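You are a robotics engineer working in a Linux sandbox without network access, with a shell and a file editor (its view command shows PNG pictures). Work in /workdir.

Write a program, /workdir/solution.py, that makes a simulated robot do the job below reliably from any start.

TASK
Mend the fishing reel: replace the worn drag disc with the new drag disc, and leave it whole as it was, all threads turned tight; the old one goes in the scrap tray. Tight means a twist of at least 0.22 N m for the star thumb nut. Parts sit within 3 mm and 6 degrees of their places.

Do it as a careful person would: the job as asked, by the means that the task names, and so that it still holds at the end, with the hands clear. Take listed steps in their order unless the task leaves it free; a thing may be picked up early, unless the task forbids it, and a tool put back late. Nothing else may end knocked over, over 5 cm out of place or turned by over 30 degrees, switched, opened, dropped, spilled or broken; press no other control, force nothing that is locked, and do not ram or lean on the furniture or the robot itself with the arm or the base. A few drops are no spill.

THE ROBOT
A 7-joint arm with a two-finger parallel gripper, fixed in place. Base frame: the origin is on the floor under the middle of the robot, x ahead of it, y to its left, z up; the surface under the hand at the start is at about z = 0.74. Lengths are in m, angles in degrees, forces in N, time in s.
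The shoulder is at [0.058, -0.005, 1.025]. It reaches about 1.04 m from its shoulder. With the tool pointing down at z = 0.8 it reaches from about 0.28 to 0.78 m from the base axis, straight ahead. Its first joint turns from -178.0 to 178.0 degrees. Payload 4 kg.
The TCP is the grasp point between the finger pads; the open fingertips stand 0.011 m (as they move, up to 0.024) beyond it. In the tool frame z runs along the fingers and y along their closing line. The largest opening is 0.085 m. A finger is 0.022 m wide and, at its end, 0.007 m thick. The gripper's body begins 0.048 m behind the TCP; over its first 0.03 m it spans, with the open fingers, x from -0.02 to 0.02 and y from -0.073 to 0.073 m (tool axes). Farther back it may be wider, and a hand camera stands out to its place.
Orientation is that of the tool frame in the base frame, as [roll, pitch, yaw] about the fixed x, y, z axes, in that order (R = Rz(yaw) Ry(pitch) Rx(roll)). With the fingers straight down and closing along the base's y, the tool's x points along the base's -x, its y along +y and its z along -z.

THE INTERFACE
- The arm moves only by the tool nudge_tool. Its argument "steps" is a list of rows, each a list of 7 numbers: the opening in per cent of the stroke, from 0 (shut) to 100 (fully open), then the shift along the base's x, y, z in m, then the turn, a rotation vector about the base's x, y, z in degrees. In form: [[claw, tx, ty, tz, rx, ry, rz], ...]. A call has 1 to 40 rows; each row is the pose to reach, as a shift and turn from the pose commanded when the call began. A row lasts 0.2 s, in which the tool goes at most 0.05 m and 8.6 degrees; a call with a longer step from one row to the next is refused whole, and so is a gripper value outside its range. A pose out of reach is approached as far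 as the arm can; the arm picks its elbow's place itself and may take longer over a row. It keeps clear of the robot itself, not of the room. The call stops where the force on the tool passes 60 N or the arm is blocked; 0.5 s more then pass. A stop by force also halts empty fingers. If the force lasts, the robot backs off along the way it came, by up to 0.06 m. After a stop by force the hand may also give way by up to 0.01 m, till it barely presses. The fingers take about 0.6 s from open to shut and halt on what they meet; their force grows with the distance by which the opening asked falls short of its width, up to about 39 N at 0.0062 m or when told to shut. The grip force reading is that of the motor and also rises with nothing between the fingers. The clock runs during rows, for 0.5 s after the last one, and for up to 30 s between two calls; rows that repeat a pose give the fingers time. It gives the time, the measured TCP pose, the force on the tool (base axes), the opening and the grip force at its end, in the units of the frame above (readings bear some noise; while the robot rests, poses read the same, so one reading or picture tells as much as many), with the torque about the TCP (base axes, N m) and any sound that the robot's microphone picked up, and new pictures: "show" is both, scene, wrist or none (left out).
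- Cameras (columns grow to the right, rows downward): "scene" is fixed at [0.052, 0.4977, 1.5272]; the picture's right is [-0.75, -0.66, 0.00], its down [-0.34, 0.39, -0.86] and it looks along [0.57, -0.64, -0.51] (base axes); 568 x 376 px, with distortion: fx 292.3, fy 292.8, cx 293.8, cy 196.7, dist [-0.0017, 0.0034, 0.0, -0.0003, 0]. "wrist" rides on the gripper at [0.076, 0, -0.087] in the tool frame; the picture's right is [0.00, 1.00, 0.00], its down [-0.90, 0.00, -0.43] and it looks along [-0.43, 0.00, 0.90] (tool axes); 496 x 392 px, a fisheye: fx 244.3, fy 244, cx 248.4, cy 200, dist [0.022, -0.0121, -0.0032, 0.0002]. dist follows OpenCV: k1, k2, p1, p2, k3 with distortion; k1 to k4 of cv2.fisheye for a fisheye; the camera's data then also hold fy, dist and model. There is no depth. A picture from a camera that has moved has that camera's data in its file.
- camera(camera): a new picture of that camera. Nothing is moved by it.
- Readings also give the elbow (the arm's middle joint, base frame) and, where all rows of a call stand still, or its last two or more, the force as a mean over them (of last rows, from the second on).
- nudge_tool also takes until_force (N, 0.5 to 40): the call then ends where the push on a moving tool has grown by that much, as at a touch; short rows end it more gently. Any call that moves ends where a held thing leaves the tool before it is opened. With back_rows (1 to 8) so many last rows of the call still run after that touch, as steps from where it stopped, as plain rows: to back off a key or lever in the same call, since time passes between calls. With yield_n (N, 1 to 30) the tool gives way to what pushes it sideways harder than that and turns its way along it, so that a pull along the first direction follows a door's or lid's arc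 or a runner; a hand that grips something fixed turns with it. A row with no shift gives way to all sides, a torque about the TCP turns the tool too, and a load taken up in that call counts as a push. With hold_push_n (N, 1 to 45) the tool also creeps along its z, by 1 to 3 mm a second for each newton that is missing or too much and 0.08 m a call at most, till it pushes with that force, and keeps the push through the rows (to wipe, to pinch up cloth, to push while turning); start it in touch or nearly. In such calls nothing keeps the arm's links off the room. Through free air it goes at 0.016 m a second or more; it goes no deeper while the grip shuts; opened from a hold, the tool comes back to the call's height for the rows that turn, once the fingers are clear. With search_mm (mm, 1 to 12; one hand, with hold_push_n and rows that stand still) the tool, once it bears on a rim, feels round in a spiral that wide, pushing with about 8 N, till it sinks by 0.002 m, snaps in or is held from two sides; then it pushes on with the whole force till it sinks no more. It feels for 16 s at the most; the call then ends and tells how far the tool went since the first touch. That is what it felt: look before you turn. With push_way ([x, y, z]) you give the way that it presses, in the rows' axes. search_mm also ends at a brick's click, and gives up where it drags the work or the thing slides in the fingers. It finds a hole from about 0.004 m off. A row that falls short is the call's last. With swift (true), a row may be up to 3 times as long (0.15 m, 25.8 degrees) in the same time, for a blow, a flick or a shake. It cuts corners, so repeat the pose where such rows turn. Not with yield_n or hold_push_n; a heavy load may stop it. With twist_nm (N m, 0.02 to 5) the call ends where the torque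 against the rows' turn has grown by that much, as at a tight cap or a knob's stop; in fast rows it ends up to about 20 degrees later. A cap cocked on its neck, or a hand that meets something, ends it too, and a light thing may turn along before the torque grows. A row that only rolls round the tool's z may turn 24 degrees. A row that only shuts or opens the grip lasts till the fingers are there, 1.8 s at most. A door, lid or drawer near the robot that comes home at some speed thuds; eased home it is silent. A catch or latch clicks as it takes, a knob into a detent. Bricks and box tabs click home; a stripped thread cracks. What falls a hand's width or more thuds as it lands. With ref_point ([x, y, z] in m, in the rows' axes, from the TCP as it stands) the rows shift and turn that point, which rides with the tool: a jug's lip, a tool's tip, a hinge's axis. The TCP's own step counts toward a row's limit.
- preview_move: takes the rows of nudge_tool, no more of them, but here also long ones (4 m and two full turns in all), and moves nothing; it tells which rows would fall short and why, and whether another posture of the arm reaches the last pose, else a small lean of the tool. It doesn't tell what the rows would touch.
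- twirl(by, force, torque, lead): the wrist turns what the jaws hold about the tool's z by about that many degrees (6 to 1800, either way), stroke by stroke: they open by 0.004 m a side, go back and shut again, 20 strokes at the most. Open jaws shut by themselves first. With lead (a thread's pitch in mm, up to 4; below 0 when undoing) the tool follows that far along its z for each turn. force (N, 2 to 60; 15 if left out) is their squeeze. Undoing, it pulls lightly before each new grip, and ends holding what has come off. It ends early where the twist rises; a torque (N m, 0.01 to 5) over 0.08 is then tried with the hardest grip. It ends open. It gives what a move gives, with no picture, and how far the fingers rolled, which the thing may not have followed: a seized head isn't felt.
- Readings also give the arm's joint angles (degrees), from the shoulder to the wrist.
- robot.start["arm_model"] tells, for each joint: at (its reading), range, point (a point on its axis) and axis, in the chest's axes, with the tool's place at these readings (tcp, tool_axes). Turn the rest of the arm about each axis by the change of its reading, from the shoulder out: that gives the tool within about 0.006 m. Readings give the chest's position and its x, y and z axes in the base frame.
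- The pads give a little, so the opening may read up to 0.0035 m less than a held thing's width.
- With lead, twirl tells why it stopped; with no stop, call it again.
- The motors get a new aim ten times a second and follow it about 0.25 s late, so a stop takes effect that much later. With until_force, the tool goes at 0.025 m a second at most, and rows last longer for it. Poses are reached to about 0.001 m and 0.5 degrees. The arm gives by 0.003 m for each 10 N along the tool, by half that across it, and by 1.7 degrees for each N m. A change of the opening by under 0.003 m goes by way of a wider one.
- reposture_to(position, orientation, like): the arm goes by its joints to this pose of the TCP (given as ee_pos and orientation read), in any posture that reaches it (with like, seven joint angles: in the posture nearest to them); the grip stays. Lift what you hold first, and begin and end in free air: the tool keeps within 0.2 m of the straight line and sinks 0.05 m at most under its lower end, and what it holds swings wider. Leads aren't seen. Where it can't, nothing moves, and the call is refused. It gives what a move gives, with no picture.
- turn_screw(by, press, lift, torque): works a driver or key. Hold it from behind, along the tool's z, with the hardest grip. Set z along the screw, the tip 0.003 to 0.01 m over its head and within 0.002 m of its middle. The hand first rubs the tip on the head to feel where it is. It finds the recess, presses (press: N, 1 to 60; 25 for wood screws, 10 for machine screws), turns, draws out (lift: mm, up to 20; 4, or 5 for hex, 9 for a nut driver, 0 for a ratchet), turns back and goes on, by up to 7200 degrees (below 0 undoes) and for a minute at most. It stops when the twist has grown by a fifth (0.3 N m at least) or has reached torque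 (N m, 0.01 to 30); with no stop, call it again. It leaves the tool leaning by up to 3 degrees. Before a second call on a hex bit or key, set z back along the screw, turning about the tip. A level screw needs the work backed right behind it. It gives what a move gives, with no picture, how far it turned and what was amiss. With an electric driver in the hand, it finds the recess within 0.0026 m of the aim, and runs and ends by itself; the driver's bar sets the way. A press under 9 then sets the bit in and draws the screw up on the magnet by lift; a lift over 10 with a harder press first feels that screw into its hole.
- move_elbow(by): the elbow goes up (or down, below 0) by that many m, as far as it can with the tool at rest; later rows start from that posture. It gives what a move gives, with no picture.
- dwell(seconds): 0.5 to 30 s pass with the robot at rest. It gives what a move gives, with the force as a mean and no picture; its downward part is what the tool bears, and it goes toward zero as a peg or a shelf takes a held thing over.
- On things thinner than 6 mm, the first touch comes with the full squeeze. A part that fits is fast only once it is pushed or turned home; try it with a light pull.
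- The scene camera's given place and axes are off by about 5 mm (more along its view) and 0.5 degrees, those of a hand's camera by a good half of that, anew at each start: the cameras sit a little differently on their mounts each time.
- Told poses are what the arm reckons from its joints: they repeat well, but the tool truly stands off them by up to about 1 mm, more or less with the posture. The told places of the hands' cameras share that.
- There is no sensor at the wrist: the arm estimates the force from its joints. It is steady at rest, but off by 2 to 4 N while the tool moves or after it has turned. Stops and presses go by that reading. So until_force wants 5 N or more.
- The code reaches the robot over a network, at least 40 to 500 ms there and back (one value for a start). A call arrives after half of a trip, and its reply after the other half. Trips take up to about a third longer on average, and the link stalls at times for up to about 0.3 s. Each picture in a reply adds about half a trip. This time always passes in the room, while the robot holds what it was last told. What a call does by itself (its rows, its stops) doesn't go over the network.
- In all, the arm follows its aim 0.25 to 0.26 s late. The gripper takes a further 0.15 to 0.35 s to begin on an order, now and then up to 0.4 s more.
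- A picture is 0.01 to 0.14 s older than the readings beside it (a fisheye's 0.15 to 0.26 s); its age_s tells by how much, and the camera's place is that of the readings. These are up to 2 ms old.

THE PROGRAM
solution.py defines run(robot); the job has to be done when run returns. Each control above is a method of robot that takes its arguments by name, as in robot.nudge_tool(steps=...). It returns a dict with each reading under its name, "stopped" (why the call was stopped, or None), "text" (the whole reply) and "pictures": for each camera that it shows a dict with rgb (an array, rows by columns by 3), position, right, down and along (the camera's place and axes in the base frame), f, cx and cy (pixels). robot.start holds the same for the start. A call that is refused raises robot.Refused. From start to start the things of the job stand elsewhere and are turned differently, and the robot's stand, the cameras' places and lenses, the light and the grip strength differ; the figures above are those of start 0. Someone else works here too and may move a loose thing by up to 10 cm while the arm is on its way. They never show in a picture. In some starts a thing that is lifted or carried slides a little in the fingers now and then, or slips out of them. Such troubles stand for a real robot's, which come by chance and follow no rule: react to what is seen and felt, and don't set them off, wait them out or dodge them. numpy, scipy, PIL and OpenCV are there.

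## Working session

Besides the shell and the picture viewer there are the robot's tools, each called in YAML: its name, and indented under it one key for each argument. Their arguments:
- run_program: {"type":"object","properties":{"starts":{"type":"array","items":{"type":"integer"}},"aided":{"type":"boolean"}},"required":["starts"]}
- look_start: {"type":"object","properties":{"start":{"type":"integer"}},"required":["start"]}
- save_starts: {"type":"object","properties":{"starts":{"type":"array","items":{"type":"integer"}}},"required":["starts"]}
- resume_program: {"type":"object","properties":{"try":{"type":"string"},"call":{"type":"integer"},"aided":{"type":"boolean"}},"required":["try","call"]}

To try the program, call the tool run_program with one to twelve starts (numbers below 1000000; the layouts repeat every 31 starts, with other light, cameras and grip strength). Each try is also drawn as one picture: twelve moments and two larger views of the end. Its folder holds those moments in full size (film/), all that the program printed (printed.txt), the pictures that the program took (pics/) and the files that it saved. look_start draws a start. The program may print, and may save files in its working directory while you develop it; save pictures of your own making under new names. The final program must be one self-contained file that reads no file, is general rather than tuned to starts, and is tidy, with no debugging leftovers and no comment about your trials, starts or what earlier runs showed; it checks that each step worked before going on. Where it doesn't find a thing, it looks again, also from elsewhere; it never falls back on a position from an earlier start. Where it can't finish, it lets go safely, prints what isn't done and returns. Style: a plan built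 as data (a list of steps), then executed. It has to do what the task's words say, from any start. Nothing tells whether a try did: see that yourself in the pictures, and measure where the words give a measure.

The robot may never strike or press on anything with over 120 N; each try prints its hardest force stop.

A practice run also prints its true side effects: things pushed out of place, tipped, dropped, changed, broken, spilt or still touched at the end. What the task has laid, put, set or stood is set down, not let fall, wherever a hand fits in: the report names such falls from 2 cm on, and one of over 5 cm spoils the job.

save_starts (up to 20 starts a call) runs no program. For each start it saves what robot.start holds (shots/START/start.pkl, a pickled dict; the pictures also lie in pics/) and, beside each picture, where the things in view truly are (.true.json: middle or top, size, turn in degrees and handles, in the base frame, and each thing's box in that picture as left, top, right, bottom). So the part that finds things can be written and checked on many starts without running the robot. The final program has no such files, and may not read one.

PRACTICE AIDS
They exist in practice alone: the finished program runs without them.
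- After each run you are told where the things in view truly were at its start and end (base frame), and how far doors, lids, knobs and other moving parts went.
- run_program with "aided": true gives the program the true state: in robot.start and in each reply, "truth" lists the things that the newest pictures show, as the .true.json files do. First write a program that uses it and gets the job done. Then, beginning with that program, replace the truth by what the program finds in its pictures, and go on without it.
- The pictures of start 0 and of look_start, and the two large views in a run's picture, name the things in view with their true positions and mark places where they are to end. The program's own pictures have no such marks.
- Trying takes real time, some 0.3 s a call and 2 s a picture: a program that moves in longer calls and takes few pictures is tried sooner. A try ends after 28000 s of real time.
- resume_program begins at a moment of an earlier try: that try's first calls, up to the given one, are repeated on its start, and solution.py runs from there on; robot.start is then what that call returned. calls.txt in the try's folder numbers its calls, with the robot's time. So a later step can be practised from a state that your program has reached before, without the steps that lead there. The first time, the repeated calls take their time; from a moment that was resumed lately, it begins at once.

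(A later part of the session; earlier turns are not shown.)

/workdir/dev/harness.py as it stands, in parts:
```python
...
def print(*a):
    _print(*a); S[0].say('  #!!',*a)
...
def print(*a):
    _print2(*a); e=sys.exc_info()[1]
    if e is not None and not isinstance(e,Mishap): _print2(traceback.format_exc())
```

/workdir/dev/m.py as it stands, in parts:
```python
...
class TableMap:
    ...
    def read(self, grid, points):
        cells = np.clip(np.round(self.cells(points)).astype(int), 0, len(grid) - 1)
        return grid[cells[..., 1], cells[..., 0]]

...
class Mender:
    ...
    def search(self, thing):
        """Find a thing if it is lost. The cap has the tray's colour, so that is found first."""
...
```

run_program:
  starts: [27,125,126,2,123,5,129,130]
  aided: true

```text
start 27: the program ran to its end; ended at 1354 s after 709 calls; force stops 0; side effects: none; picture: runs/041_start27/film.png
truly, at the start (base frame, m): reel spool middle [0.558, 0.446, 0.799], turned -45.0 degrees; new drag disc middle [0.466, 0.417, 0.744], turned -121.0 degrees; pressure plate middle [0.558, 0.446, 0.826], turned -45.0 degrees; star thumb nut middle [0.558, 0.446, 0.839], turned -45.0 degrees; spindle cap middle [0.558, 0.446, 0.856], turned -45.0 degrees; worn drag disc middle [0.558, 0.446, 0.815], turned -45.0 degrees; reel scrap top [0.518, 0.277, 0.744], turned -70.0 degrees; scrap tray middle [0.518, 0.277, 0.751], turned -70.0 degrees
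truly, at the end (base frame, m): reel spool middle [0.558, 0.446, 0.799], turned -45.0 degrees; new drag disc middle [0.558, 0.446, 0.815], turned 143.0 degrees; pressure plate middle [0.558, 0.446, 0.826], turned 11.0 degrees; star thumb nut middle [0.558, 0.446, 0.839], turned 67.0 degrees; spindle cap middle [0.558, 0.446, 0.856], turned -166.0 degrees; worn drag disc middle [0.519, 0.279, 0.748], turned -45.0 degrees; reel scrap top [0.518, 0.277, 0.744], turned -70.0 degrees; scrap tray middle [0.518, 0.277, 0.751], turned -70.0 degrees
DROP spindle cap 52 74
Trouble in the step 'pull the spindle cap off and set it aside': the spindle cap slipped out of the fingers
DROP star thumb nut 10 34
Trouble in the step 'unscrew the star thumb nut and set it aside': the star thumb nut slipped out of the fingers
DROP new drag disc 75 43
Trouble in the step 'put the new drag disc on': the new drag disc slipped out of the fingers
Trouble in the step 'put the new drag disc on': the new drag disc slipped out of the fingers
DROP pressure plate 16 79
Trouble in the step 'put the pressure plate back': the pressure plate slipped out of the fingers
DROP star thumb nut 59 20
Trouble in the step 'put the star thumb nut back and turn it tight': the star thumb nut slipped out of the fingers
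TWIST [0.72, 0.65, 0.71] 0.64 0.65 0.0436 0.833 True
DROP spindle cap 68 49
Trouble in the step 'put the spindle cap back and press it home': the spindle cap slipped out of the fingers
The reel is mended, and the worn disc lies in the scrap tray.
cpu 61 calls 709 clock 1354.3

start 125: the program ran to its end; ended at 1607 s after 808 calls; force stops 0; side effects: none; picture: runs/041_start125/film.png
truly, at the start (base frame, m): reel spool middle [0.488, 0.446, 0.799], turned -45.0 degrees; new drag disc middle [0.372, 0.561, 0.744], turned -2.0 degrees; pressure plate middle [0.488, 0.446, 0.826], turned -45.0 degrees; star thumb nut middle [0.488, 0.446, 0.839], turned -45.0 degrees; spindle cap middle [0.488, 0.446, 0.856], turned -45.0 degrees; worn drag disc middle [0.488, 0.446, 0.815], turned -45.0 degrees; reel scrap top [0.642, 0.291, 0.744], turned -78.0 degrees; scrap tray middle [0.642, 0.291, 0.751], turned -78.0 degrees
truly, at the end (base frame, m): reel spool middle [0.488, 0.446, 0.799], turned -45.0 degrees; new drag disc middle [0.488, 0.446, 0.815], turned -172.0 degrees; pressure plate middle [0.488, 0.446, 0.826], turned -155.0 degrees; star thumb nut middle [0.488, 0.446, 0.839], turned 2.0 degrees; spindle cap middle [0.488, 0.446, 0.856], turned -98.0 degrees; worn drag disc middle [0.64, 0.292, 0.748], turned -171.0 degrees; reel scrap top [0.642, 0.291, 0.744], turned -78.0 degrees; scrap tray middle [0.642, 0.291, 0.751], turned -78.0 degrees; reel leaflet middle [0.774, 0.53, 0.873], turned -42.0 degrees
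DROP spindle cap 32 14
Trouble in the step 'pull the spindle cap off and set it aside': the spindle cap slipped out of the fingers
Trouble in the step 'pull the spindle cap off and set it aside': there was no room to grip the spindle cap
DROP pressure plate 16 18
Trouble in the step 'lift the pressure plate off and set it aside': the pressure plate slipped out of the fingers
DROP worn drag disc 73 -74
Trouble in the step 'lay the worn drag disc in the scrap tray': the worn drag disc slipped out of the fingers
DROP new drag disc 38 11
Trouble in the step 'put the new drag disc on': the new drag disc slipped out of the fingers
DROP pressure plate 36 -79
Trouble in the step 'put the pressure plate back': the pressure plate slipped out of the fingers
DROP star thumb nut 59 29
Trouble in the step 'put the star thumb nut back and turn it tight': the star thumb nut slipped out of the fingers
TWIST [0.41, 0.58, 0.28] 0.57 0.71 0.0437 0.833 True
Trouble in the step 'put the spindle cap back and press it home': the fingers missed the spindle cap
The reel is mended, and the worn disc lies in the scrap tray.
cpu 75 calls 808 clock 1607.3

start 126: the program ran to its end; ended at 1571 s after 824 calls; force stops 0; side effects: none; picture: runs/041_start126/film.png
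truly, at the start (base frame, m): reel spool middle [0.594, 0.34, 0.799], turned -45.0 degrees; new drag disc middle [0.537, 0.486, 0.744], turned -51.0 degrees; pressure plate middle [0.594, 0.34, 0.826], turned -45.0 degrees; star thumb nut middle [0.594, 0.34, 0.839], turned -45.0 degrees; spindle cap middle [0.594, 0.34, 0.856], turned -45.0 degrees; worn drag disc middle [0.594, 0.34, 0.815], turned -45.0 degrees; reel scrap top [0.626, 0.179, 0.744], turned -43.0 degrees
truly, at the end (base frame, m): reel spool middle [0.594, 0.34, 0.799], turned -33.0 degrees; new drag disc middle [0.594, 0.34, 0.815], turned -47.0 degrees; pressure plate middle [0.595, 0.34, 0.826], turned 44.0 degrees; star thumb nut middle [0.594, 0.34, 0.839], turned 13.0 degrees; spindle cap middle [0.594, 0.34, 0.856], turned -35.0 degrees; worn drag disc middle [0.625, 0.178, 0.748], turned 17.0 degrees; reel scrap top [0.626, 0.179, 0.744], turned -43.0 degrees; scrap tray middle [0.626, 0.179, 0.751], turned -43.0 degrees
DROP pressure plate 48 -39
Trouble in the step 'lift the pressure plate off and set it aside': the pressure plate slipped out of the fingers
DROP worn drag disc 25 7
Trouble in the step 'lay the worn drag disc in the scrap tray': the worn drag disc slipped out of the fingers
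Trouble in the step 'lay the worn drag disc in the scrap tray': the worn drag disc slipped out of the fingers
DROP new drag disc 34 -42
Trouble in the step 'put the new drag disc on': the new drag disc slipped out of the fingers
DROP pressure plate 53 -22
Trouble in the step 'put the pressure plate back': the pressure plate slipped out of the fingers
DROP star thumb nut 84 -31
Trouble in the step 'put the star thumb nut back and turn it tight': the star thumb nut slipped out of the fingers
Trouble in the step 'put the star thumb nut back and turn it tight': the fingers missed the star thumb nut
Trouble in the step 'put the star thumb nut back and turn it tight': the fingers missed the star thumb nut
Trouble in the step 'put the star thumb nut back and turn it tight': the fingers missed the star thumb nut
Trouble in the step 'put the star thumb nut back and turn it tight': the fingers missed the star thumb nut
Trouble in the step 'put the star thumb nut back and turn it tight': the fingers missed the star thumb nut
Trouble in the step 'put the star thumb nut back and turn it tight': the star thumb nut slipped out of the fingers
Trouble in the step 'put the star thumb nut back and turn it tight': the star thumb nut slipped out of the fingers
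TWIST [0.51, 0.3, 0.47] 0.46 0.65 0.043 0.833 True
DROP spindle cap 29 38
Trouble in the step 'put the spindle cap back and press it home': the spindle cap slipped out of the fingers
The reel is mended, and the worn disc lies in the scrap tray.
cpu 90 calls 824 clock 1571.4

start 2: the program ran to its end; ended at 2435 s after 1461 calls; force stops 0; side effects: reel cap on the floor; picture: runs/041_start2/film.png
truly, at the start (base frame, m): reel spool middle [0.594, 0.34, 0.799], turned -45.0 degrees; new drag disc middle [0.537, 0.486, 0.744], turned -51.0 degrees; pressure plate middle [0.594, 0.34, 0.826], turned -45.0 degrees; star thumb nut middle [0.594, 0.34, 0.839], turned -45.0 degrees; spindle cap middle [0.594, 0.34, 0.856], turned -45.0 degrees; worn drag disc middle [0.594, 0.34, 0.815], turned -45.0 degrees; reel scrap top [0.626, 0.179, 0.744], turned -43.0 degrees
truly, at the end (base frame, m): reel spool middle [0.594, 0.34, 0.799], turned -45.0 degrees; new drag disc middle [0.593, 0.339, 0.815], turned -164.0 degrees; pressure plate middle [0.594, 0.34, 0.826], turned 141.0 degrees; star thumb nut middle [0.594, 0.34, 0.839], turned -115.0 degrees; worn drag disc middle [0.627, 0.182, 0.748], turned -45.0 degrees; reel scrap top [0.626, 0.179, 0.744], turned -43.0 degrees; scrap tray middle [0.626, 0.179, 0.751], turned -43.0 degrees; reel leaflet middle [0.85, 0.442, 0.873], turned -40.0 degrees
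DROP pressure plate 52 46
Trouble in the step 'lift the pressure plate off and set it aside': the pressure plate slipped out of the fingers
DROP new drag disc 22 -38
Trouble in the step 'put the new drag disc on': the new drag disc slipped out of the fingers
TWIST [0.44, 0.66, 0.81] 0.56 0.82 0.0436 0.833 True
DROP spindle cap 58 40
Trouble in the step 'put the spindle cap back and press it home': the spindle cap slipped out of the fingers
Trouble in the step 'put the spindle cap back and press it home': the spindle cap was not found
Trouble in the step 'put the spindle cap back and press it home': the spindle cap was not found
Trouble in the step 'put the spindle cap back and press it home': the spindle cap was not found
Trouble in the step 'put the spindle cap back and press it home': the spindle cap was not found
Trouble in the step 'put the spindle cap back and press it home': the spindle cap was not found
Trouble in the step 'put the spindle cap back and press it home': the spindle cap was not found
Trouble in the step 'put the spindle cap back and press it home': the spindle cap was not found
Trouble in the step 'put the spindle cap back and press it home': the spindle cap was not found
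Trouble in the step 'put the spindle cap back and press it home': the spindle cap was not found
Trouble in the step 'put the spindle cap back and press it home': the spindle cap was not found
Trouble in the step 'put the spindle cap back and press it home': the spindle cap was not found
Not done: put the spindle cap back and press it home; see that the worn drag disc still lies in the scrap tray; take the hand away
cpu 151 calls 1461 clock 2435.4

start 123: the program ran to its end; ended at 1150 s after 622 calls; force stops 0; side effects: none; picture: runs/041_start123/film.png
truly, at the start (base frame, m): reel spool middle [0.08, 0.61, 0.799], turned 0.0 degrees; new drag disc middle [0.102, 0.501, 0.744], turned 71.0 degrees; pressure plate middle [0.08, 0.61, 0.826], turned 0.0 degrees; star thumb nut middle [0.08, 0.61, 0.839], turned 0.0 degrees; spindle cap middle [0.08, 0.61, 0.856], turned 0.0 degrees; worn drag disc middle [0.08, 0.61, 0.815], turned 0.0 degrees; reel scrap top [0.26, 0.567, 0.744], turned -28.0 degrees; scrap tray middle [0.26, 0.567, 0.751], turned -28.0 degrees
truly, at the end (base frame, m): reel spool middle [0.08, 0.61, 0.799], turned 0.0 degrees; new drag disc middle [0.08, 0.611, 0.815], turned -9.0 degrees; pressure plate middle [0.08, 0.61, 0.826], turned 3.0 degrees; star thumb nut middle [0.08, 0.61, 0.839], turned -129.0 degrees; spindle cap middle [0.08, 0.61, 0.856], turned 164.0 degrees; worn drag disc middle [0.26, 0.569, 0.748], turned 0.0 degrees; reel scrap top [0.26, 0.567, 0.744], turned -28.0 degrees; scrap tray middle [0.26, 0.567, 0.751], turned -28.0 degrees
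DROP pressure plate 18 -48
Trouble in the step 'lift the pressure plate off and set it aside': the pressure plate slipped out of the fingers
DROP new drag disc 12 -7
Trouble in the step 'put the new drag disc on': the new drag disc slipped out of the fingers
DROP star thumb nut 28 32
Trouble in the step 'put the star thumb nut back and turn it tight': the star thumb nut slipped out of the fingers
Trouble in the step 'put the star thumb nut back and turn it tight': there was no room to grip the star thumb nut
TWIST [0.28, 0.47, 0.64] 0.81 0.71 0.0432 0.833 True
DROP spindle cap 16 -43
Trouble in the step 'put the spindle cap back and press it home': the spindle cap slipped out of the fingers
The reel is mended, and the worn disc lies in the scrap tray.
cpu 55 calls 622 clock 1150.1

start 5: the program ran to its end; ended at 1470 s after 802 calls; force stops 0; side effects: none; picture: runs/041_start5/film.png
truly, at the start (base frame, m): reel spool middle [0.558, 0.446, 0.799], turned -45.0 degrees; new drag disc middle [0.332, 0.456, 0.744], turned 139.0 degrees; pressure plate middle [0.558, 0.446, 0.826], turned -45.0 degrees; star thumb nut middle [0.558, 0.446, 0.839], turned -45.0 degrees; spindle cap middle [0.558, 0.446, 0.856], turned -45.0 degrees; worn drag disc middle [0.558, 0.446, 0.815], turned -45.0 degrees; reel scrap top [0.554, 0.249, 0.744], turned -66.0 degrees
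truly, at the end (base frame, m): reel spool middle [0.559, 0.446, 0.799], turned -44.0 degrees; new drag disc middle [0.558, 0.446, 0.815], turned -92.0 degrees; pressure plate middle [0.558, 0.446, 0.826], turned -25.0 degrees; star thumb nut middle [0.558, 0.446, 0.839], turned -112.0 degrees; spindle cap middle [0.558, 0.446, 0.856], turned -157.0 degrees; worn drag disc middle [0.554, 0.249, 0.748], turned 48.0 degrees; reel scrap top [0.554, 0.249, 0.744], turned -66.0 degrees; scrap tray middle [0.554, 0.249, 0.751], turned -66.0 degrees
DROP spindle cap 77 11
Trouble in the step 'pull the spindle cap off and set it aside': the spindle cap slipped out of the fingers
DROP pressure plate 24 -52
Trouble in the step 'lift the pressure plate off and set it aside': the pressure plate slipped out of the fingers
DROP worn drag disc 65 36
Trouble in the step 'lay the worn drag disc in the scrap tray': the worn drag disc slipped out of the fingers
DROP new drag disc 75 -21
Trouble in the step 'put the new drag disc on': the new drag disc slipped out of the fingers
Trouble in the step 'put the new drag disc on': the fingers missed the new drag disc
DROP pressure plate 18 -9
Trouble in the step 'put the pressure plate back': the pressure plate slipped out of the fingers
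TWIST [0.77, 0.81, 0.79] 0.66 0.59 0.0437 0.833 True
DROP spindle cap 44 -16
Trouble in the step 'put the spindle cap back and press it home': the spindle cap slipped out of the fingers
The reel is mended, and the worn disc lies in the scrap tray.
cpu 74 calls 802 clock 1469.6

start 129: the program ran to its end; ended at 1567 s after 702 calls; force stops 0; side effects: none; picture: runs/041_start129/film.png
truly, at the start (base frame, m): reel spool middle [0.558, 0.446, 0.799], turned -45.0 degrees; new drag disc middle [0.332, 0.456, 0.744], turned 139.0 degrees; pressure plate middle [0.558, 0.446, 0.826], turned -45.0 degrees; star thumb nut middle [0.558, 0.446, 0.839], turned -45.0 degrees; spindle cap middle [0.558, 0.446, 0.856], turned -45.0 degrees; worn drag disc middle [0.558, 0.446, 0.815], turned -45.0 degrees; reel scrap top [0.554, 0.249, 0.744], turned -66.0 degrees; scrap tray middle [0.554, 0.249, 0.751], turned -66.0 degrees
truly, at the end (base frame, m): reel spool middle [0.558, 0.446, 0.799], turned -45.0 degrees; new drag disc middle [0.559, 0.446, 0.815], turned 139.0 degrees; pressure plate middle [0.558, 0.445, 0.826], turned -47.0 degrees; star thumb nut middle [0.558, 0.446, 0.839], turned 125.0 degrees; spindle cap middle [0.558, 0.446, 0.856], turned 133.0 degrees; worn drag disc middle [0.556, 0.249, 0.748], turned -45.0 degrees; reel scrap top [0.554, 0.248, 0.744], turned -66.0 degrees; scrap tray middle [0.554, 0.248, 0.751], turned -66.0 degrees
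DROP spindle cap 84 -70
Trouble in the step 'pull the spindle cap off and set it aside': the spindle cap slipped out of the fingers
Trouble in the step 'pull the spindle cap off and set it aside': the fingers missed the spindle cap
Trouble in the step 'unscrew the star thumb nut and set it aside': the nut did not come off
DROP star thumb nut 22 -13
Trouble in the step 'unscrew the star thumb nut and set it aside': the star thumb nut slipped out of the fingers
Trouble in the step 'lift the pressure plate off and set it aside': the pressure plate slipped out of the fingers
DROP star thumb nut 14 78
Trouble in the step 'put the star thumb nut back and turn it tight': the star thumb nut slipped out of the fingers
TWIST [0.53, 0.67, 0.61] 0.59 0.76 0.0435 0.833 True
Trouble in the step 'put the spindle cap back and press it home': the spindle cap slipped out of the fingers
DROP spindle cap 9 7
Trouble in the step 'put the spindle cap back and press it home': the spindle cap slipped out of the fingers
The reel is mended, and the worn disc lies in the scrap tray.
cpu 55 calls 702 clock 1567.2

start 130: the program ran to its end; ended at 1195 s after 515 calls; force stops 0; side effects: none; picture: runs/041_start130/film.png
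truly, at the start (base frame, m): reel spool middle [0.523, 0.481, 0.799], turned -45.0 degrees; new drag disc middle [0.378, 0.596, 0.744], turned -16.0 degrees; pressure plate middle [0.523, 0.481, 0.826], turned -45.0 degrees; star thumb nut middle [0.523, 0.481, 0.839], turned -45.0 degrees; spindle cap middle [0.523, 0.481, 0.856], turned -45.0 degrees; worn drag disc middle [0.523, 0.481, 0.815], turned -45.0 degrees; reel scrap top [0.6, 0.317, 0.744], turned -67.0 degrees
truly, at the end (base frame, m): reel spool middle [0.524, 0.481, 0.799], turned -45.0 degrees; new drag disc middle [0.524, 0.481, 0.815], turned -16.0 degrees; pressure plate middle [0.524, 0.481, 0.826], turned -143.0 degrees; star thumb nut middle [0.523, 0.481, 0.839], turned 74.0 degrees; spindle cap middle [0.523, 0.481, 0.856], turned 114.0 degrees; worn drag disc middle [0.602, 0.319, 0.748], turned -45.0 degrees; reel scrap top [0.6, 0.317, 0.744], turned -67.0 degrees; scrap tray middle [0.6, 0.317, 0.751], turned -67.0 degrees; reel leaflet middle [0.787, 0.531, 0.873], turned -63.0 degrees
DROP spindle cap 59 41
Trouble in the step 'pull the spindle cap off and set it aside': the spindle cap slipped out of the fingers
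DROP star thumb nut 32 -22
Trouble in the step 'unscrew the star thumb nut and set it aside': the star thumb nut slipped out of the fingers
DROP pressure plate 67 -11
Trouble in the step 'lift the pressure plate off and set it aside': the pressure plate slipped out of the fingers
TWIST [0.5, 0.44, 0.38] 0.12 0.06 0.0432 0.8379 False
TWIST [0.52, 0.55, 0.61] 0.49 0.41 0.0437 0.833 True
DROP spindle cap 24 -41
Trouble in the step 'put the spindle cap back and press it home': the spindle cap slipped out of the fingers
The reel is mended, and the worn disc lies in the scrap tray.
cpu 36 calls 515 clock 1194.8
```

```bash
cd /workdir; n=$(grep -n "did not come off" runs/041_start129/log.txt | head -1 | cut -d: -f1); sed -n "$((n-40)),$((n+40))p" runs/041_start129/log.txt | cut -c1-330
```

```text
229 grip_nut>close_on [0.5585, 0.4449, 0.8637] [179.7, -0.2, -45.1] F [-0.5, 1.5, 2.2] T -0.09 g 0.0431 j 45 60 12 43 -10 79 -83 
  closed star thumb nut pulled [-0.25 -0.03  0.2 ] 0.0431
230 pick_up>unscrew [0.5579, 0.446, 0.8639] [-179.9, -0.2, 127.1] F [2.3, 1.7, -0.3] T -0.29 g 0.0431 j 35 61 -21 42 18 79 78 
231 pick_up>unscrew [0.5579, 0.446, 0.8639] [180.0, -0.1, 134.9] F [0.7, 3.0, 0.4] T -0.11 g 0.0431 j 35 61 -22 42 19 79 85 
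232 pick_up>unscrew [0.5577, 0.4455, 0.8655] [180.0, -0.3, 135.0] F [1.3, 2.1, -2.9] T -0.18 g 0.0431 j 35 61 -22 42 19 79 85 
233 pick_up>unscrew [0.5582, 0.4448, 0.8668] [-180.0, -0.3, 134.9] F [1.4, -0.3, -1.8] T -0.22 g 0.0604 j 35 61 -22 42 19 79 85 
234 unscrew>grip_nut [0.5581, 0.4454, 0.8634] [-179.8, 0.1, -37.5] F [0.3, 0.1, 0.8] T -0.14 g 0.0604 j 45 59 10 44 -9 78 -75 
235 unscrew>grip_nut [0.5584, 0.4452, 0.8629] [179.7, 0.2, -45.0] F [-0.3, -0.2, 0.9] T 0.0 g 0.0604 j 45 60 11 43 -10 78 -82 
236 grip_nut>close_on [0.5582, 0.4453, 0.8635] [-179.7, 0.1, -44.9] F [0.0, 0.2, 0.2] T -0.06 g 0.0431 j 45 59 11 44 -10 77 -82 
  closed star thumb nut pulled [ 0.25 -0.1   0.  ] 0.0431
237 pick_up>unscrew [0.5582, 0.4456, 0.8639] [-179.8, -0.1, 127.2] F [-0.7, 2.6, -1.2] T -0.18 g 0.0431 j 35 61 -21 42 18 79 78 
238 pick_up>unscrew [0.5582, 0.4455, 0.8637] [-179.9, -0.3, 135.2] F [-0.9, 3.1, -1.6] T -0.2 g 0.0431 j 35 61 -22 42 19 79 86 
239 pick_up>unscrew [0.5584, 0.4453, 0.8656] [-179.9, -0.3, 135.2] F [-0.5, 3.3, -2.6] T -0.19 g 0.0431 j 35 61 -22 42 19 80 86 
240 pick_up>unscrew [0.5583, 0.445, 0.8667] [-179.9, -0.3, 134.7] F [1.5, 0.3, -2.1] T -0.24 g 0.0604 j 35 61 -22 42 19 80 85 
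241 unscrew>grip_nut [0.558, 0.4453, 0.8633] [179.8, -0.1, -37.6] F [0.6, 1.4, -0.1] T -0.09 g 0.0604 j 45 59 10 43 -9 78 -76 
242 unscrew>grip_nut [0.5583, 0.445, 0.8633] [179.8, -0.1, -45.2] F [0.3, 1.1, 0.1] T -0.15 g 0.0604 j 45 59 11 43 -10 78 -83 
243 grip_nut>close_on [0.5584, 0.445, 0.863] [179.8, -0.1, -45.1] F [0.0, 1.0, 0.3] T -0.16 g 0.0435 j 45 59 11 43 -10 78 -82 
  closed star thumb nut pulled [-0.11 -0.03 -0.5 ] 0.0435
244 pick_up>unscrew [0.5581, 0.4458, 0.8643] [179.9, -0.2, 127.3] F [-0.1, 2.1, -1.5] T -0.17 g 0.0435 j 35 61 -21 43 18 78 78 
245 pick_up>unscrew [0.558, 0.4458, 0.8642] [179.9, 0.1, 135.1] F [0.1, 2.0, -1.4] T -0.34 g 0.0435 j 35 61 -22 43 20 79 85 
246 pick_up>unscrew [0.5579, 0.4455, 0.8656] [-180.0, 0.1, 135.1] F [0.1, 2.0, -3.6] T -0.36 g 0.0435 j 35 61 -22 43 19 79 85 
247 pick_up>unscrew [0.5585, 0.4444, 0.867] [-180.0, 0.0, 134.9] F [1.2, -1.1, -0.2] T -0.17 g 0.06 j 35 61 -22 43 19 79 85 
248 unscrew>grip_nut [0.558, 0.4457, 0.8632] [-179.8, 0.1, -37.4] F [0.5, -1.1, 0.3] T -0.1 g 0.06 j 45 59 10 44 -9 77 -75 
249 unscrew>grip_nut [0.5586, 0.4452, 0.8633] [-179.7, 0.1, -45.3] F [-0.8, -0.1, -0.6] T -0.12 g 0.06 j 45 59 11 44 -10 77 -82 
250 grip_nut>close_on [0.5586, 0.4452, 0.8634] [-179.7, 0.1, -45.2] F [-0.6, -0.2, -0.5] T -0.15 g 0.0431 j 45 59 11 44 -10 77 -82 
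  closed star thumb nut pulled [-0.11 -0.32 -0.1 ] 0.0431
251 pick_up>unscrew [0.5581, 0.4457, 0.8637] [-180.0, -0.3, 127.3] F [0.1, 2.5, 0.2] T -0.18 g 0.0431 j 35 61 -21 43 18 79 78 
252 pick_up>unscrew [0.558, 0.4457, 0.8636] [180.0, 0.0, 135.2] F [0.6, 1.8, 0.5] T -0.16 g 0.0431 j 35 61 -22 42 20 79 85 
253 pick_up>unscrew [0.5578, 0.4456, 0.8657] [-179.9, -0.1, 135.3] F [1.6, 2.6, -2.6] T -0.23 g 0.0431 j 35 61 -22 42 19 79 85 
254 pick_up>unscrew [0.5583, 0.4444, 0.8668] [-179.9, -0.1, 134.8] F [2.2, -1.1, -1.4] T -0.33 g 0.0604 j 35 61 -22 42 19 79 85 
255 unscrew>grip_nut [0.5584, 0.4449, 0.8632] [179.9, 0.2, -37.1] F [0.2, 0.3, -0.3] T 0.0 g 0.0604 j 45 59 10 43 -9 78 -75 
256 unscrew>grip_nut [0.5579, 0.4444, 0.8636] [179.9, 0.1, -45.1] F [0.2, -0.6, -0.5] T -0.15 g 0.0604 j 45 59 11 44 -10 78 -82 
257 grip_nut>close_on [0.559, 0.4453, 0.8641] [179.9, 0.1, -45.0] F [0.4, -0.7, 1.7] T -0.29 g 0.0435 j 45 59 11 43 -10 78 -82 
  closed star thumb nut pulled [-0.32 -0.67  0.6 ] 0.0435
258 pick_up>unscrew [0.5579, 0.4461, 0.8642] [179.8, -0.1, 127.3] F [1.0, 1.5, 0.2] T -0.15 g 0.0435 j 35 61 -21 43 18 78 78 
259 pick_up>unscrew [0.5578, 0.446, 0.8643] [179.8, -0.2, 135.2] F [1.0, 2.0, -0.3] T -0.17 g 0.0435 j 35 61 -22 43 19 79 85 
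260 pick_up>unscrew [0.5577, 0.4457, 0.8652] [179.8, -0.3, 135.2] F [1.4, 3.0, -2.0] T -0.21 g 0.0435 j 35 61 -22 43 19 79 85 
261 pick_up>unscrew [0.5583, 0.445, 0.8673] [179.8, -0.3, 135.2] F [2.4, -0.2, -0.4] T -0.33 g 0.0604 j 35 61 -22 43 19 79 85 
262 unscrew>release [0.5582, 0.445, 0.8672] [179.8, -0.3, 135.2] F [2.4, -0.6, -0.3] T -0.38 g 0.0604 j 35 61 -22 43 19 79 85 
263 unscrew>release [0.5579, 0.4446, 0.8875] [179.8, -0.3, 135.2] F [1.7, 0.0, -2.4] T -0.39 g 0.0604 j 35 60 -22 41 19 82 86 
  #!! Trouble in the step 'unscrew the star thumb nut and set it aside': the nut did not come off
264 sight_nut>travel [0.558, 0.4453, 0.895] [179.8, -0.3, 135.1] F [2.5, -0.2, -1.9] T -0.28 g 0.0604 j 35 60 -22 40 19 83 86 
265 sight_nut>travel [0.5046, 0.3914, 0.8949] [180.0, 0.1, 45.0] F [2.6, 0.5, -0.7] T -0.3 g 0.0851 j 39 46 -4 66 3 69 2 
266 PIC set_aside>pick_up>pick_up>unscrew>sight_nut>confirm
     overlap star thumb nut 0.86 [558.3  445.05 846.  ] 0
  # confirm d=0.0 star thumb nut at [558.3  445.05 846.  ] tilt 0 err [ 0.3  -0.95  0.  ] true tilt 0 dyaw 0
267 grip_nut>travel [0.5586, 0.445, 0.8946] [179.9, -0.1, -44.2] F [0.7, -0.8, 0.9] T -0.14 g 0.0604 j 46 58 15 40 -12 83 -81 
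268 unscrew>grip_nut [0.5581, 0.4454, 0.8636] [179.8, -0.1, -44.1] F [-0.7, 0.4, 0.3] T 0.07 g 0.0604 j 46 59 14 43 -13 78 -80 
269 grip_nut>close_on [0.5581, 0.4455, 0.8635] [-180.0, -0.1, -44.2] F [-0.6, 0.5, -0.4] T 0.03 g 0.0431 j 46 59 14 44 -13 78 -80 
  closed star thumb nut pulled [ 0.46 -0.18  0.  ] 0.0431
270 pick_up>unscrew [0.5583, 0.4457, 0.8639] [179.9, 0.0, 128.3] F [0.5, 1.3, -2.9] T 0.01 g 0.0431 j 36 60 -18 43 16 78 80 
271 pick_up>unscrew [0.5584, 0.4456, 0.8636] [-179.9, -0.1, 136.1] F [-1.1, 3.0, -2.8] T -0.11 g 0.0431 j 36 61 -19 42 17 79 87 
272 pick_up>unscrew [0.5583, 0.4455, 0.8657] [-179.9, -0.1, 136.1] F [-1.5, 3.1, -5.2] T -0.19 g 0.0431 j 36 61 -19 42 17 79 87 
273 pick_up>unscrew [0.5586, 0.4452, 0.8676] [-179.9, 0.0, 136.0] F [-0.5, -0.1, -3.7] T -0.16 g 0.0604 j 36 61 -19 42 17 79 87 
274 unscrew>grip_nut [0.5587, 0.445, 0.8638] [180.0, 0.3, -36.2] F [0.5, 0.3, -0.5] T 0.05 g 0.0604 j 45 59 12 43 -11 78 -73 
275 unscrew>grip_nut [0.5585, 0.4456, 0.8642] [-179.9, 0.2, -44.0] F [0.2, 1.1, -1.0] T 0.05 g 0.0604 j 46 59 13 44 -12 78 -80 
276 grip_nut>close_on [0.5587, 0.4448, 0.8638] [-179.9, 0.2, -43.9] F [0.2, 2.4, -0.6] T 0.0 g 0.0431 j 46 59 13 44 -12 78 -80 
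  closed star thumb nut pulled [-0.46 -0.1   0.3 ] 0.0431
277 pick_up>unscrew [0.5579, 0.4461, 0.8638] [180.0, -0.1, 128.2] F [-0.2, 2.3, -2.6] T -0.03 g 0.0431 j 36 61 -19 42 17 79 80 
278 pick_up>unscrew [0.5578, 0.446, 0.8638] [179.9, -0.3, 136.1] F [-0.5, 1.9, -2.4] T -0.1 g 0.0431 j 35 61 -20 43 18 79 87 
279 pick_up>unscrew [0.5578, 0.4455, 0.8662] [-180.0, -0.3, 136.0] F [-0.7, 2.0, -4.7] T -0.11 g 0.0431 j 35 61 -20 43 18 79 87 
280 pick_up>unscrew [0.5584, 0.445, 0.895] [180.0, -0.2, 135.9] F [1.3, 0.1, -0.4] T 0.03 g 0.0431 j 36 60 -20 40 17 83 87 
281 pick_up>travel [0.5399, 0.4336, 0.895] [-179.8, -0.2, 45.1] F [0.3, 3.0, 2.9] T 0.25 g 0.0431 j 40 54 -4 49 3 77 2 
  #!! DROP star thumb nut 22 -13
282 set_aside>pick_up [0.5399, 0.4336, 0.8949] [-179.8, -0.2, 45.1] F [0.1, 2.8, 3.1] T 0.14 g 0.056 j 40 54 -4 49 3 77 2 
283 set_aside>pick_up [0.5391, 0.4332, 0.895] [-179.8, -0.2, 44.7] F [-0.6, 2.0, 3.1] T 0.25 g 0.0 j 40 54 -4 49 3 77 1 
  #!! Trouble in the step 'unscrew the star thumb nut and set it aside': the star thumb nut slipped out of the fingers
284 look_from>travel [0.5054, 0.3591, 0.8955] [-179.8, -0.1, -13.6] F [-0.2, 3.2, 1.7] T 0.26 g 0.0851 j 44 43 9 72 -7 66 -48 
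285 look_from>travel [0.5054, 0.3593, 0.8397] [180.0, 0.0, -13.4] F [-1.4, 1.5, 2.8] T 0.12 g 0.0851 j 43 46 8 76 -7 58 -47 
286 PIC set_aside>search>follow_leads>matches>look_round>look_from
287 look_from>travel [0.505, 0.359, 0.8952] [-179.9, -0.1, -13.4] F [-0.2, 2.1, 3.3] T 0.16 g 0.0851 j 43 42 9 72 -6 66 -48 
288 look_from>travel [0.4561, 0.4536, 0.8945] [179.9, -0.2, -13.4] F [-0.2, 1.9, 2.5] T 0.28 g 0.0851 j 53 47 9 64 -7 70 -58 
289 look_from>travel [0.4555, 0.4537, 0.8396] [180.0, 0.0, -13.4] F [-0.1, 1.3, 2.1] T 0.1 g 0.0851 j 53 50 8 68 -7 63 -58 
290 PIC set_aside>search>follow_leads>matches>look_round>look_from
291 look_from>travel [0.4558, 0.4534, 0.8953] [-179.9, -0.1, -13.4] F [-1.0, 2.0, 1.6] T 0.15 g 0.0851 j 53 47 9 64 -7 70 -58 
292 look_from>travel [0.5317, 0.503, 0.8942] [179.7, 0.3, -13.9] F [-0.6, 2.1, 4.0] T 0.24 g 0.0851 j 48 64 9 28 -8 90 -58 
293 look_from>travel [0.531, 0.5031, 0.8393] [179.9, 0.2, -13.3] F [-0.5, 3.1, 2.4] T 0.15 g 0.0851 j 49 65 8 36 -8 80 -57 
294 PIC set_aside>search>follow_leads>matches>look_round>look_from
     overlap star thumb nut 0.48 [434.71 438.26 748.  ] 9
     contrast 0.42
295 look_from>travel [0.5315, 0.5024, 0.9504] [-179.8, -0.1, -13.7] F [-2.2, 2.2, 3.0] T 0.21 g 0.0851 j 48 64 9 18 -8 99 -59 
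```

```bash
cd /workdir && grep "  # \|#!!" runs/041_start126/log.txt | sed -n '/DROP star/,/TWIST/p' | cut -c1-200
```

```text
  #!! DROP star thumb nut 84 -31
  #!! Trouble in the step 'put the star thumb nut back and turn it tight': the star thumb nut slipped out of the fingers
  # found star thumb nut at [494.71 211.26 746.  ] tilt 180 err [-0.29  0.26  0.  ] true tilt 180 dyaw 0
  # grasp star thumb nut [492.69 217.73 764.53 287.33 -38.18 -11.91] pitch 140 False 0.016
  #!! Trouble in the step 'put the star thumb nut back and turn it tight': the fingers missed the star thumb nut
  # found star thumb nut at [497.08 212.51 746.  ] tilt 180 err [0.08 0.51 0.  ] true tilt 180 dyaw 0
  # grasp star thumb nut [498.53 205.88 764.53 102.33  39.08   8.54] pitch 140 False 0.016
  #!! Trouble in the step 'put the star thumb nut back and turn it tight': the fingers missed the star thumb nut
  # found star thumb nut at [499.83 213.88 746.  ] tilt 180 err [ 0.83 -0.12  0.  ] true tilt 180 dyaw 1
  # found star thumb nut at [500.21 192.01 746.  ] tilt 180 err [0.21 0.01 0.  ] true tilt 180 dyaw -1
  # grasp star thumb nut [502.28 185.55 764.53 107.83  38.08  12.25] pitch 140 False 0.016
  #!! Trouble in the step 'put the star thumb nut back and turn it tight': the fingers missed the star thumb nut
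  # found star thumb nut at [501.96 192.76 746.  ] tilt 180 err [-0.04  0.76  0.  ] true tilt 180 dyaw 1
  # grasp star thumb nut [501.34 195.81 765.4  281.33 -29.42  -5.89] pitch 150 False 0.016
  #!! Trouble in the step 'put the star thumb nut back and turn it tight': the fingers missed the star thumb nut
  # found star thumb nut at [500.58 191.88 746.  ] tilt 180 err [ 0.58 -0.12 -2.5 ] true tilt 173 dyaw -1
  # grasp star thumb nut [502.83 185.48 764.53 109.33  37.75  13.24] pitch 140 False 0.016
  #!! Trouble in the step 'put the star thumb nut back and turn it tight': the fingers missed the star thumb nut
  # found star thumb nut at [502.83 193.26 746.  ] tilt 180 err [-0.17  0.26  0.  ] true tilt 180 dyaw 0
  # grasp star thumb nut [503.36 190.18 765.4   99.83  29.56   5.12] pitch 150 False 0.008
  #!! Trouble in the step 'put the star thumb nut back and turn it tight': the star thumb nut slipped out of the fingers
  # found star thumb nut at [364.67 128.05 746.  ] tilt 0 err [-0.33  0.05  0.  ] true tilt 0 dyaw 0
  # grasp star thumb nut [364.67 128.05 764.    54.31   0.     0.  ] pitch 0.0 True 0.016
  # confirm d=0.8 star thumb nut at [365.42 128.43 746.  ] tilt 0 err [0.42 0.43 0.  ] true tilt 0 dyaw 0
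  # grasp star thumb nut [365.42 128.43 764.    54.31   0.     0.  ] pitch 0.0 True 0.016
  # confirm d=1.4 star thumb nut at [366.3  129.55 746.  ] tilt 0 err [1.3  1.55 0.  ] true tilt 0 dyaw 0
  #!! Trouble in the step 'put the star thumb nut back and turn it tight': the star thumb nut slipped out of the fingers
  # found star thumb nut at [417.25 177.15 746.  ] tilt 0 err [0.25 0.15 0.  ] true tilt 0 dyaw 0
  # grasp star thumb nut [417.25 177.15 764.   225.1    0.     0.  ] pitch 0.0 True 0.016
  # confirm d=0.8 star thumb nut at [417.63 177.9  746.  ] tilt 0 err [0.63 0.9  0.  ] true tilt 0 dyaw 1
  # grasp star thumb nut [417.63 177.9  764.   345.6    0.     0.  ] pitch 0.0 True 0.016
  # confirm d=1.2 star thumb nut at [418.75 177.65 746.  ] tilt 0 err [1.75 0.65 0.  ] true tilt 0 dyaw 1
  # sighted [594.46 339.99 740.  ] 45.2 [ 0.46 -0.01] mount [-0.52 -1.86 -1.19  0.01 -0.15 -0.07 -0.02]
  # confirm d=0.7 star thumb nut at [593.83 340.37 846.  ] tilt 0 err [-0.17  0.37  0.  ] true tilt 0 dyaw 0
  #!! TWIST [0.51, 0.3, 0.47] 0.46 0.65 0.043 0.833 True
```

```bash
cd /workdir && cat > dev/t48.py <<'EOF'
import re,glob,numpy as np
for f in sorted(glob.glob('runs/03[6-9]*/log.txt')+glob.glob('runs/04*/log.txt')):
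    L=open(f).read().split('\n'); out=[]
    for i,l in enumerate(L):
        if l.startswith('  closed star') and i+4<len(L) and 'unscrew [' in L[i+1]:
            zs=[];j=i+1
            while 'unscrew [' in L[j] and float(re.search(r' g ([\d.]+)',L[j]).group(1))<0.05:
                zs.append((eval(re.search(r'\[[^\]]*\]',L[j]).group(0))[2],eval(re.findall(r'\[[^\]]*\]',L[j])[1])[2]));j+=1
            k=[n for n in range(1,len(zs)) if abs((zs[n][1]-zs[n-1][1]+180)%360-180)<2]
            if k: out.append(round((zs[k[0]][0]-zs[k[0]-1][0])*1000,1))
    print(f.split('/')[1],out)
EOF
python3 dev/t48.py; n=$(grep -n "DROP star" runs/041_start126/log.txt | head -1 | cut -d: -f1); sed -n "$n,\$p" runs/041_start126/log.txt | grep -B5 "fingers missed" | cut -c1-220 | head -50
```

```text
036_start216 []
037_start216 []
037_start228 []
038_start202 [0.0, 0.0, 0.0, 0.0, 0.1, 0.0, 0.0, 0.1, 0.0, 0.0, 0.0, 0.0, 3.4]
038_start217 [0.0, 0.0, 0.0, 0.1, 0.0, 0.0, 0.1, 0.0, 0.0, 0.0, 0.0, 0.0, 3.4]
038_start221 [0.0, 0.0, 0.0, 0.1, 0.0, 0.0, 0.1, 0.0, 0.0, 0.0, 0.0, 0.0, 2.0]
038_start228 [0.0, 0.0, 0.0, 0.0, 0.0, 0.0, 0.0, 0.0, 0.0, 0.0, 0.0, 0.0, 2.9]
039_start112 [0.1, 0.0, 0.0, 0.0, 0.0, 0.0, 0.0, 0.0, 0.0, 0.0, 0.0, 0.0, 3.2]
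039_start113 [0.0, 0.0, 0.0, 0.0, 0.1, 0.0, 0.0, 0.0, 0.0, 0.0, 0.0, 0.0, 1.9]
039_start114 [0.0, 0.0, 0.0, 0.0, 0.0, 0.0, 0.0, 0.0, 0.0, 0.0, 0.0, 0.0, 3.2]
039_start115 [0.0, 0.0, 0.0, 0.0, 0.0, 0.0, 0.1, 0.0, 0.0, 0.0, 0.1, 0.0, 2.4, 2.2, 1.8, 2.4]
039_start116 [0.0, 0.0, 0.0, 0.0, 0.0, 0.0, 0.0, 0.0, 0.1, 0.0, 0.1, 0.0, 3.2]
039_start117 [0.0, 0.0, 0.0, 0.1, 0.0, 0.0, 0.0, 0.0, 0.0, 0.0, 0.0, 0.0, 3.3]
039_start118 [0.0, 0.0, 0.0, 0.0, 0.0, 0.0, 0.0, 0.0, 0.0, 0.0, 0.0, 0.0, 2.6]
039_start119 [0.0, 0.0, 0.1, 0.0, 0.0, 0.0, 0.0, 0.0, 0.0, 0.0, 0.0, 0.0, 2.4]
039_start120 [0.0, 0.0, 0.0, 0.0, 0.1, 0.0, 0.0, 0.0, 0.0, 0.0, 0.0, 0.1, 3.6]
039_start121 [0.0, 0.0, 0.0, 0.1, 0.0, 0.0, 0.0, 0.0, 0.0, 0.0, 0.0, 0.0, 3.3]
039_start122 [0.0, 0.0, 0.0, 0.0, 0.0, 0.0, 0.0, 0.0, 0.0, 0.0, 0.0, 0.0, 3.2]
039_start236 [0.0, 0.0, 0.0, 0.1, 0.0, 0.0, 0.0, 0.0, 0.0, 0.0, 0.0, 0.0, 3.4]
040_start123 [0.0, 0.0, 0.0, 0.0, 0.0, 0.0, 0.0, 0.0, 0.0, 0.0, 0.0, 0.0, 2.3]
040_start124 [0.0, 0.0, 0.0, 0.0, 0.0, -0.1, 0.0, 0.0, 0.0, 0.0, 0.0, 0.0, 2.4]
040_start125 [0.0, 0.0, 0.0, 0.0, 0.0, 0.0, 0.0, 0.0, 0.0, 0.1, 0.0, 0.0, 3.4]
040_start126 [0.0, 0.0, 0.0, 0.0, 0.0, 0.1, 0.0, 0.0, 0.0, 0.0, 0.0, 0.0, 2.6]
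040_start127 [0.0, 0.0, 0.0, 0.0, 0.0, 0.0, 0.0, 0.0, 0.0, 0.1, 0.0, 0.0, 1.4, 2.6, 3.6]
040_start128 [0.0, 0.0, 0.0, 0.0, 0.0, 0.0, 0.0, 0.0, 0.0, 0.0, 0.0, 0.0, 3.2]
040_start2 [0.0, 0.0, 0.0, 0.0, 0.0, 0.0, 0.0, 0.0, 0.0, 0.1, 0.0, 0.0, 2.9]
040_start27 [0.0, 0.0, 0.0, 0.0, 0.0, 0.0, 0.0, 0.0, 0.0, 0.0, 0.0, 0.0, 3.0]
040_start5 [0.0, 0.0, 0.0, 0.0, 0.0, 0.0, 0.0, 0.0, 0.0, 0.0, 0.0, 0.0, 2.9]
040_start6 [0.1, 0.0, 0.0, 0.1, 0.0, 0.0, 0.0, 0.0, 0.0, 0.0, 0.0, 0.0, 3.4]
041_start123 [0.0, 0.0, 0.0, 0.0, 0.0, 0.1, 0.0, 0.0, 0.0, 0.0, 0.0, 0.0, 3.3]
041_start125 [0.0, 0.0, 0.0, 0.0, 0.0, 0.0, 0.0, 0.0, 0.1, 0.0, 0.0, 0.1, 2.2, 3.3]
041_start126 [0.0, 0.0, 0.0, 0.0, 0.0, 0.0, 0.0, 0.0, 0.0, 0.0, 0.0, 0.0, 2.4]
041_start129 [0.0, 0.0, 0.0, 0.0, 0.0, 0.0, 0.0, 0.0, 0.0, 0.0, 0.0, 0.0, 1.7, 1.2, 2.0, 1.6, 1.9, 1.4, 2.1, 0.9, 2.1, 2.4]
041_start130 [0.0, 0.0, 0.0, 0.0, 0.0, 0.1, 0.0, 0.0, 0.0, 0.1, 0.0, 0.0, 3.2]
041_start2 [0.0, 0.0, 0.0, 0.0, 0.0, 0.0, 0.0, 0.0, 0.0, 0.0, 0.0, 0.0, 3.2]
041_start27 [0.0, 0.0, 0.0, 0.0, 0.0, 0.0, 0.0, 0.0, 0.0, 0.0, 0.1, 0.0, 3.9]
041_start5 [0.0, 0.0, 0.0, 0.0, 0.0, 0.0, 0.0, 0.0, 0.0, 0.1, 0.0, 0.0, 2.1]
499 pick_up>pick_up [0.489, 0.23, 0.78] [-179.8, 39.9, 107.3] F [4.1, -6.9, -3.0] T -0.26 g 0.0623 j 50 57 4 82 33 68 39 
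500 pick_up>pick_up [0.4929, 0.2174, 0.7643] [179.8, 40.3, 107.0] F [-1.8, 0.7, -1.4] T 0.21 g 0.0623 j 50 58 4 83 34 65 38 
501 pick_up>close_on [0.4942, 0.2186, 0.7714] [179.3, 40.5, 106.6] F [-1.1, -0.4, 13.1] T 0.03 g 0.0213 j 50 58 4 83 34 66 38 
502 abandon>release [0.4941, 0.2187, 0.7715] [179.3, 40.5, 106.6] F [-1.2, -0.1, -0.4] T 0.14 g 0.0623 j 50 58 4 83 34 66 38 
503 abandon>release [0.4884, 0.23, 0.7798] [179.8, 40.1, 106.9] F [-0.2, -0.4, -0.5] T -0.01 g 0.0623 j 51 57 4 82 33 68 39 
  #!! Trouble in the step 'put the star thumb nut back and turn it tight': the fingers missed the star thumb nut
--
513 pick_up>pick_up [0.5015, 0.1931, 0.7799] [179.9, 40.1, -77.8] F [0.6, 1.3, 0.4] T 0.14 g 0.0623 j 5 51 9 99 -57 58 -33 
514 pick_up>pick_up [0.4986, 0.206, 0.7643] [179.9, 40.1, -77.8] F [-0.8, -1.8, -0.1] T 0.01 g 0.0623 j 6 53 8 100 -59 56 -32 
515 pick_up>close_on [0.5003, 0.2068, 0.7712] [-179.9, 40.3, -77.7] F [-1.6, -2.6, 14.1] T 0.0 g 0.0213 j 6 52 8 100 -59 57 -33 
516 abandon>release [0.5004, 0.2068, 0.7712] [179.9, 40.3, -77.8] F [-1.4, -0.1, 0.6] T -0.02 g 0.0623 j 6 52 8 99 -58 57 -33 
517 abandon>release [0.5012, 0.1937, 0.7801] [179.7, 39.9, -78.0] F [-0.8, -1.2, -0.5] T -0.12 g 0.0623 j 5 51 9 99 -57 58 -34 
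  #!! Trouble in the step 'put the star thumb nut back and turn it tight': the fingers missed the star thumb nut
--
540 pick_up>pick_up [0.5068, 0.1737, 0.7794] [179.9, 40.1, -72.3] F [-2.1, 0.1, 0.9] T -0.05 g 0.0623 j 6 53 13 94 -54 65 -31 
541 pick_up>pick_up [0.5022, 0.1854, 0.7641] [179.9, 40.0, -72.3] F [-0.5, 0.2, -1.0] T -0.07 g 0.0623 j 7 54 12 95 -55 63 -30 
542 pick_up>close_on [0.5033, 0.186, 0.7714] [-179.8, 40.1, -72.1] F [-0.2, -1.6, 12.0] T -0.15 g 0.0213 j 7 54 12 95 -55 63 -31 
543 abandon>release [0.5031, 0.1861, 0.7714] [180.0, 40.1, -72.1] F [-0.4, 1.5, -0.8] T -0.11 g 0.0623 j 7 54 12 95 -55 63 -31 
544 abandon>release [0.5064, 0.1732, 0.7794] [-179.9, 40.1, -72.1] F [0.1, 0.1, -0.7] T -0.16 g 0.0623 j 6 53 13 94 -54 65 -31 
  #!! Trouble in the step 'put the star thumb nut back and turn it tight': the fingers missed the star thumb nut
--
554 pick_up>pick_up [0.4996, 0.2056, 0.7828] [179.9, 30.0, 101.3] F [1.0, 0.6, 1.2] T -0.22 g 0.0623 j 44 52 5 86 26 60 44 
555 pick_up>pick_up [0.5012, 0.1952, 0.7659] [179.8, 29.9, 101.3] F [-0.9, -1.1, -0.5] T 0.11 g 0.0623 j 43 53 5 87 26 57 44 
556 pick_up>close_on [0.5039, 0.1955, 0.7721] [-179.6, 30.0, 101.5] F [-0.9, -1.0, 10.8] T 0.21 g 0.0325 j 43 53 5 86 26 59 45 
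557 abandon>release [0.5038, 0.1955, 0.7724] [-179.7, 29.9, 101.5] F [-1.8, -0.7, -1.5] T 0.14 g 0.0626 j 43 53 5 86 26 59 45 
558 abandon>release [0.4992, 0.2064, 0.783] [-179.7, 29.9, 101.5] F [0.1, -0.6, -2.8] T -0.02 g 0.0626 j 44 52 4 86 26 61 45 
  #!! Trouble in the step 'put the star thumb nut back and turn it tight': the fingers missed the star thumb nut
--
568 pick_up>pick_up [0.507, 0.1732, 0.7795] [-179.8, 40.0, -70.6] F [0.4, 0.9, 0.9] T 0.12 g 0.0623 j 6 53 13 93 -53 66 -31 
569 pick_up>pick_up [0.5026, 0.1855, 0.765] [-179.9, 39.9, -70.6] F [-1.6, -1.1, -2.2] T -0.24 g 0.0623 j 8 55 13 94 -55 64 -30 
570 pick_up>close_on [0.5045, 0.1868, 0.7714] [-179.4, 40.3, -70.1] F [0.3, -0.3, 10.2] T -0.13 g 0.0213 j 7 54 13 94 -55 65 -30 
571 abandon>release [0.5045, 0.1866, 0.7715] [-179.6, 40.3, -70.2] F [-0.8, -0.6, -1.9] T -0.16 g 0.0623 j 7 54 13 94 -54 65 -30 
572 abandon>release [0.507, 0.173, 0.7801] [180.0, 39.9, -70.5] F [-1.4, -1.0, -2.5] T -0.27 g 0.0623 j 6 54 14 93 -53 66 -31 
  #!! Trouble in the step 'put the star thumb nut back and turn it tight': the fingers missed the star thumb nut
```

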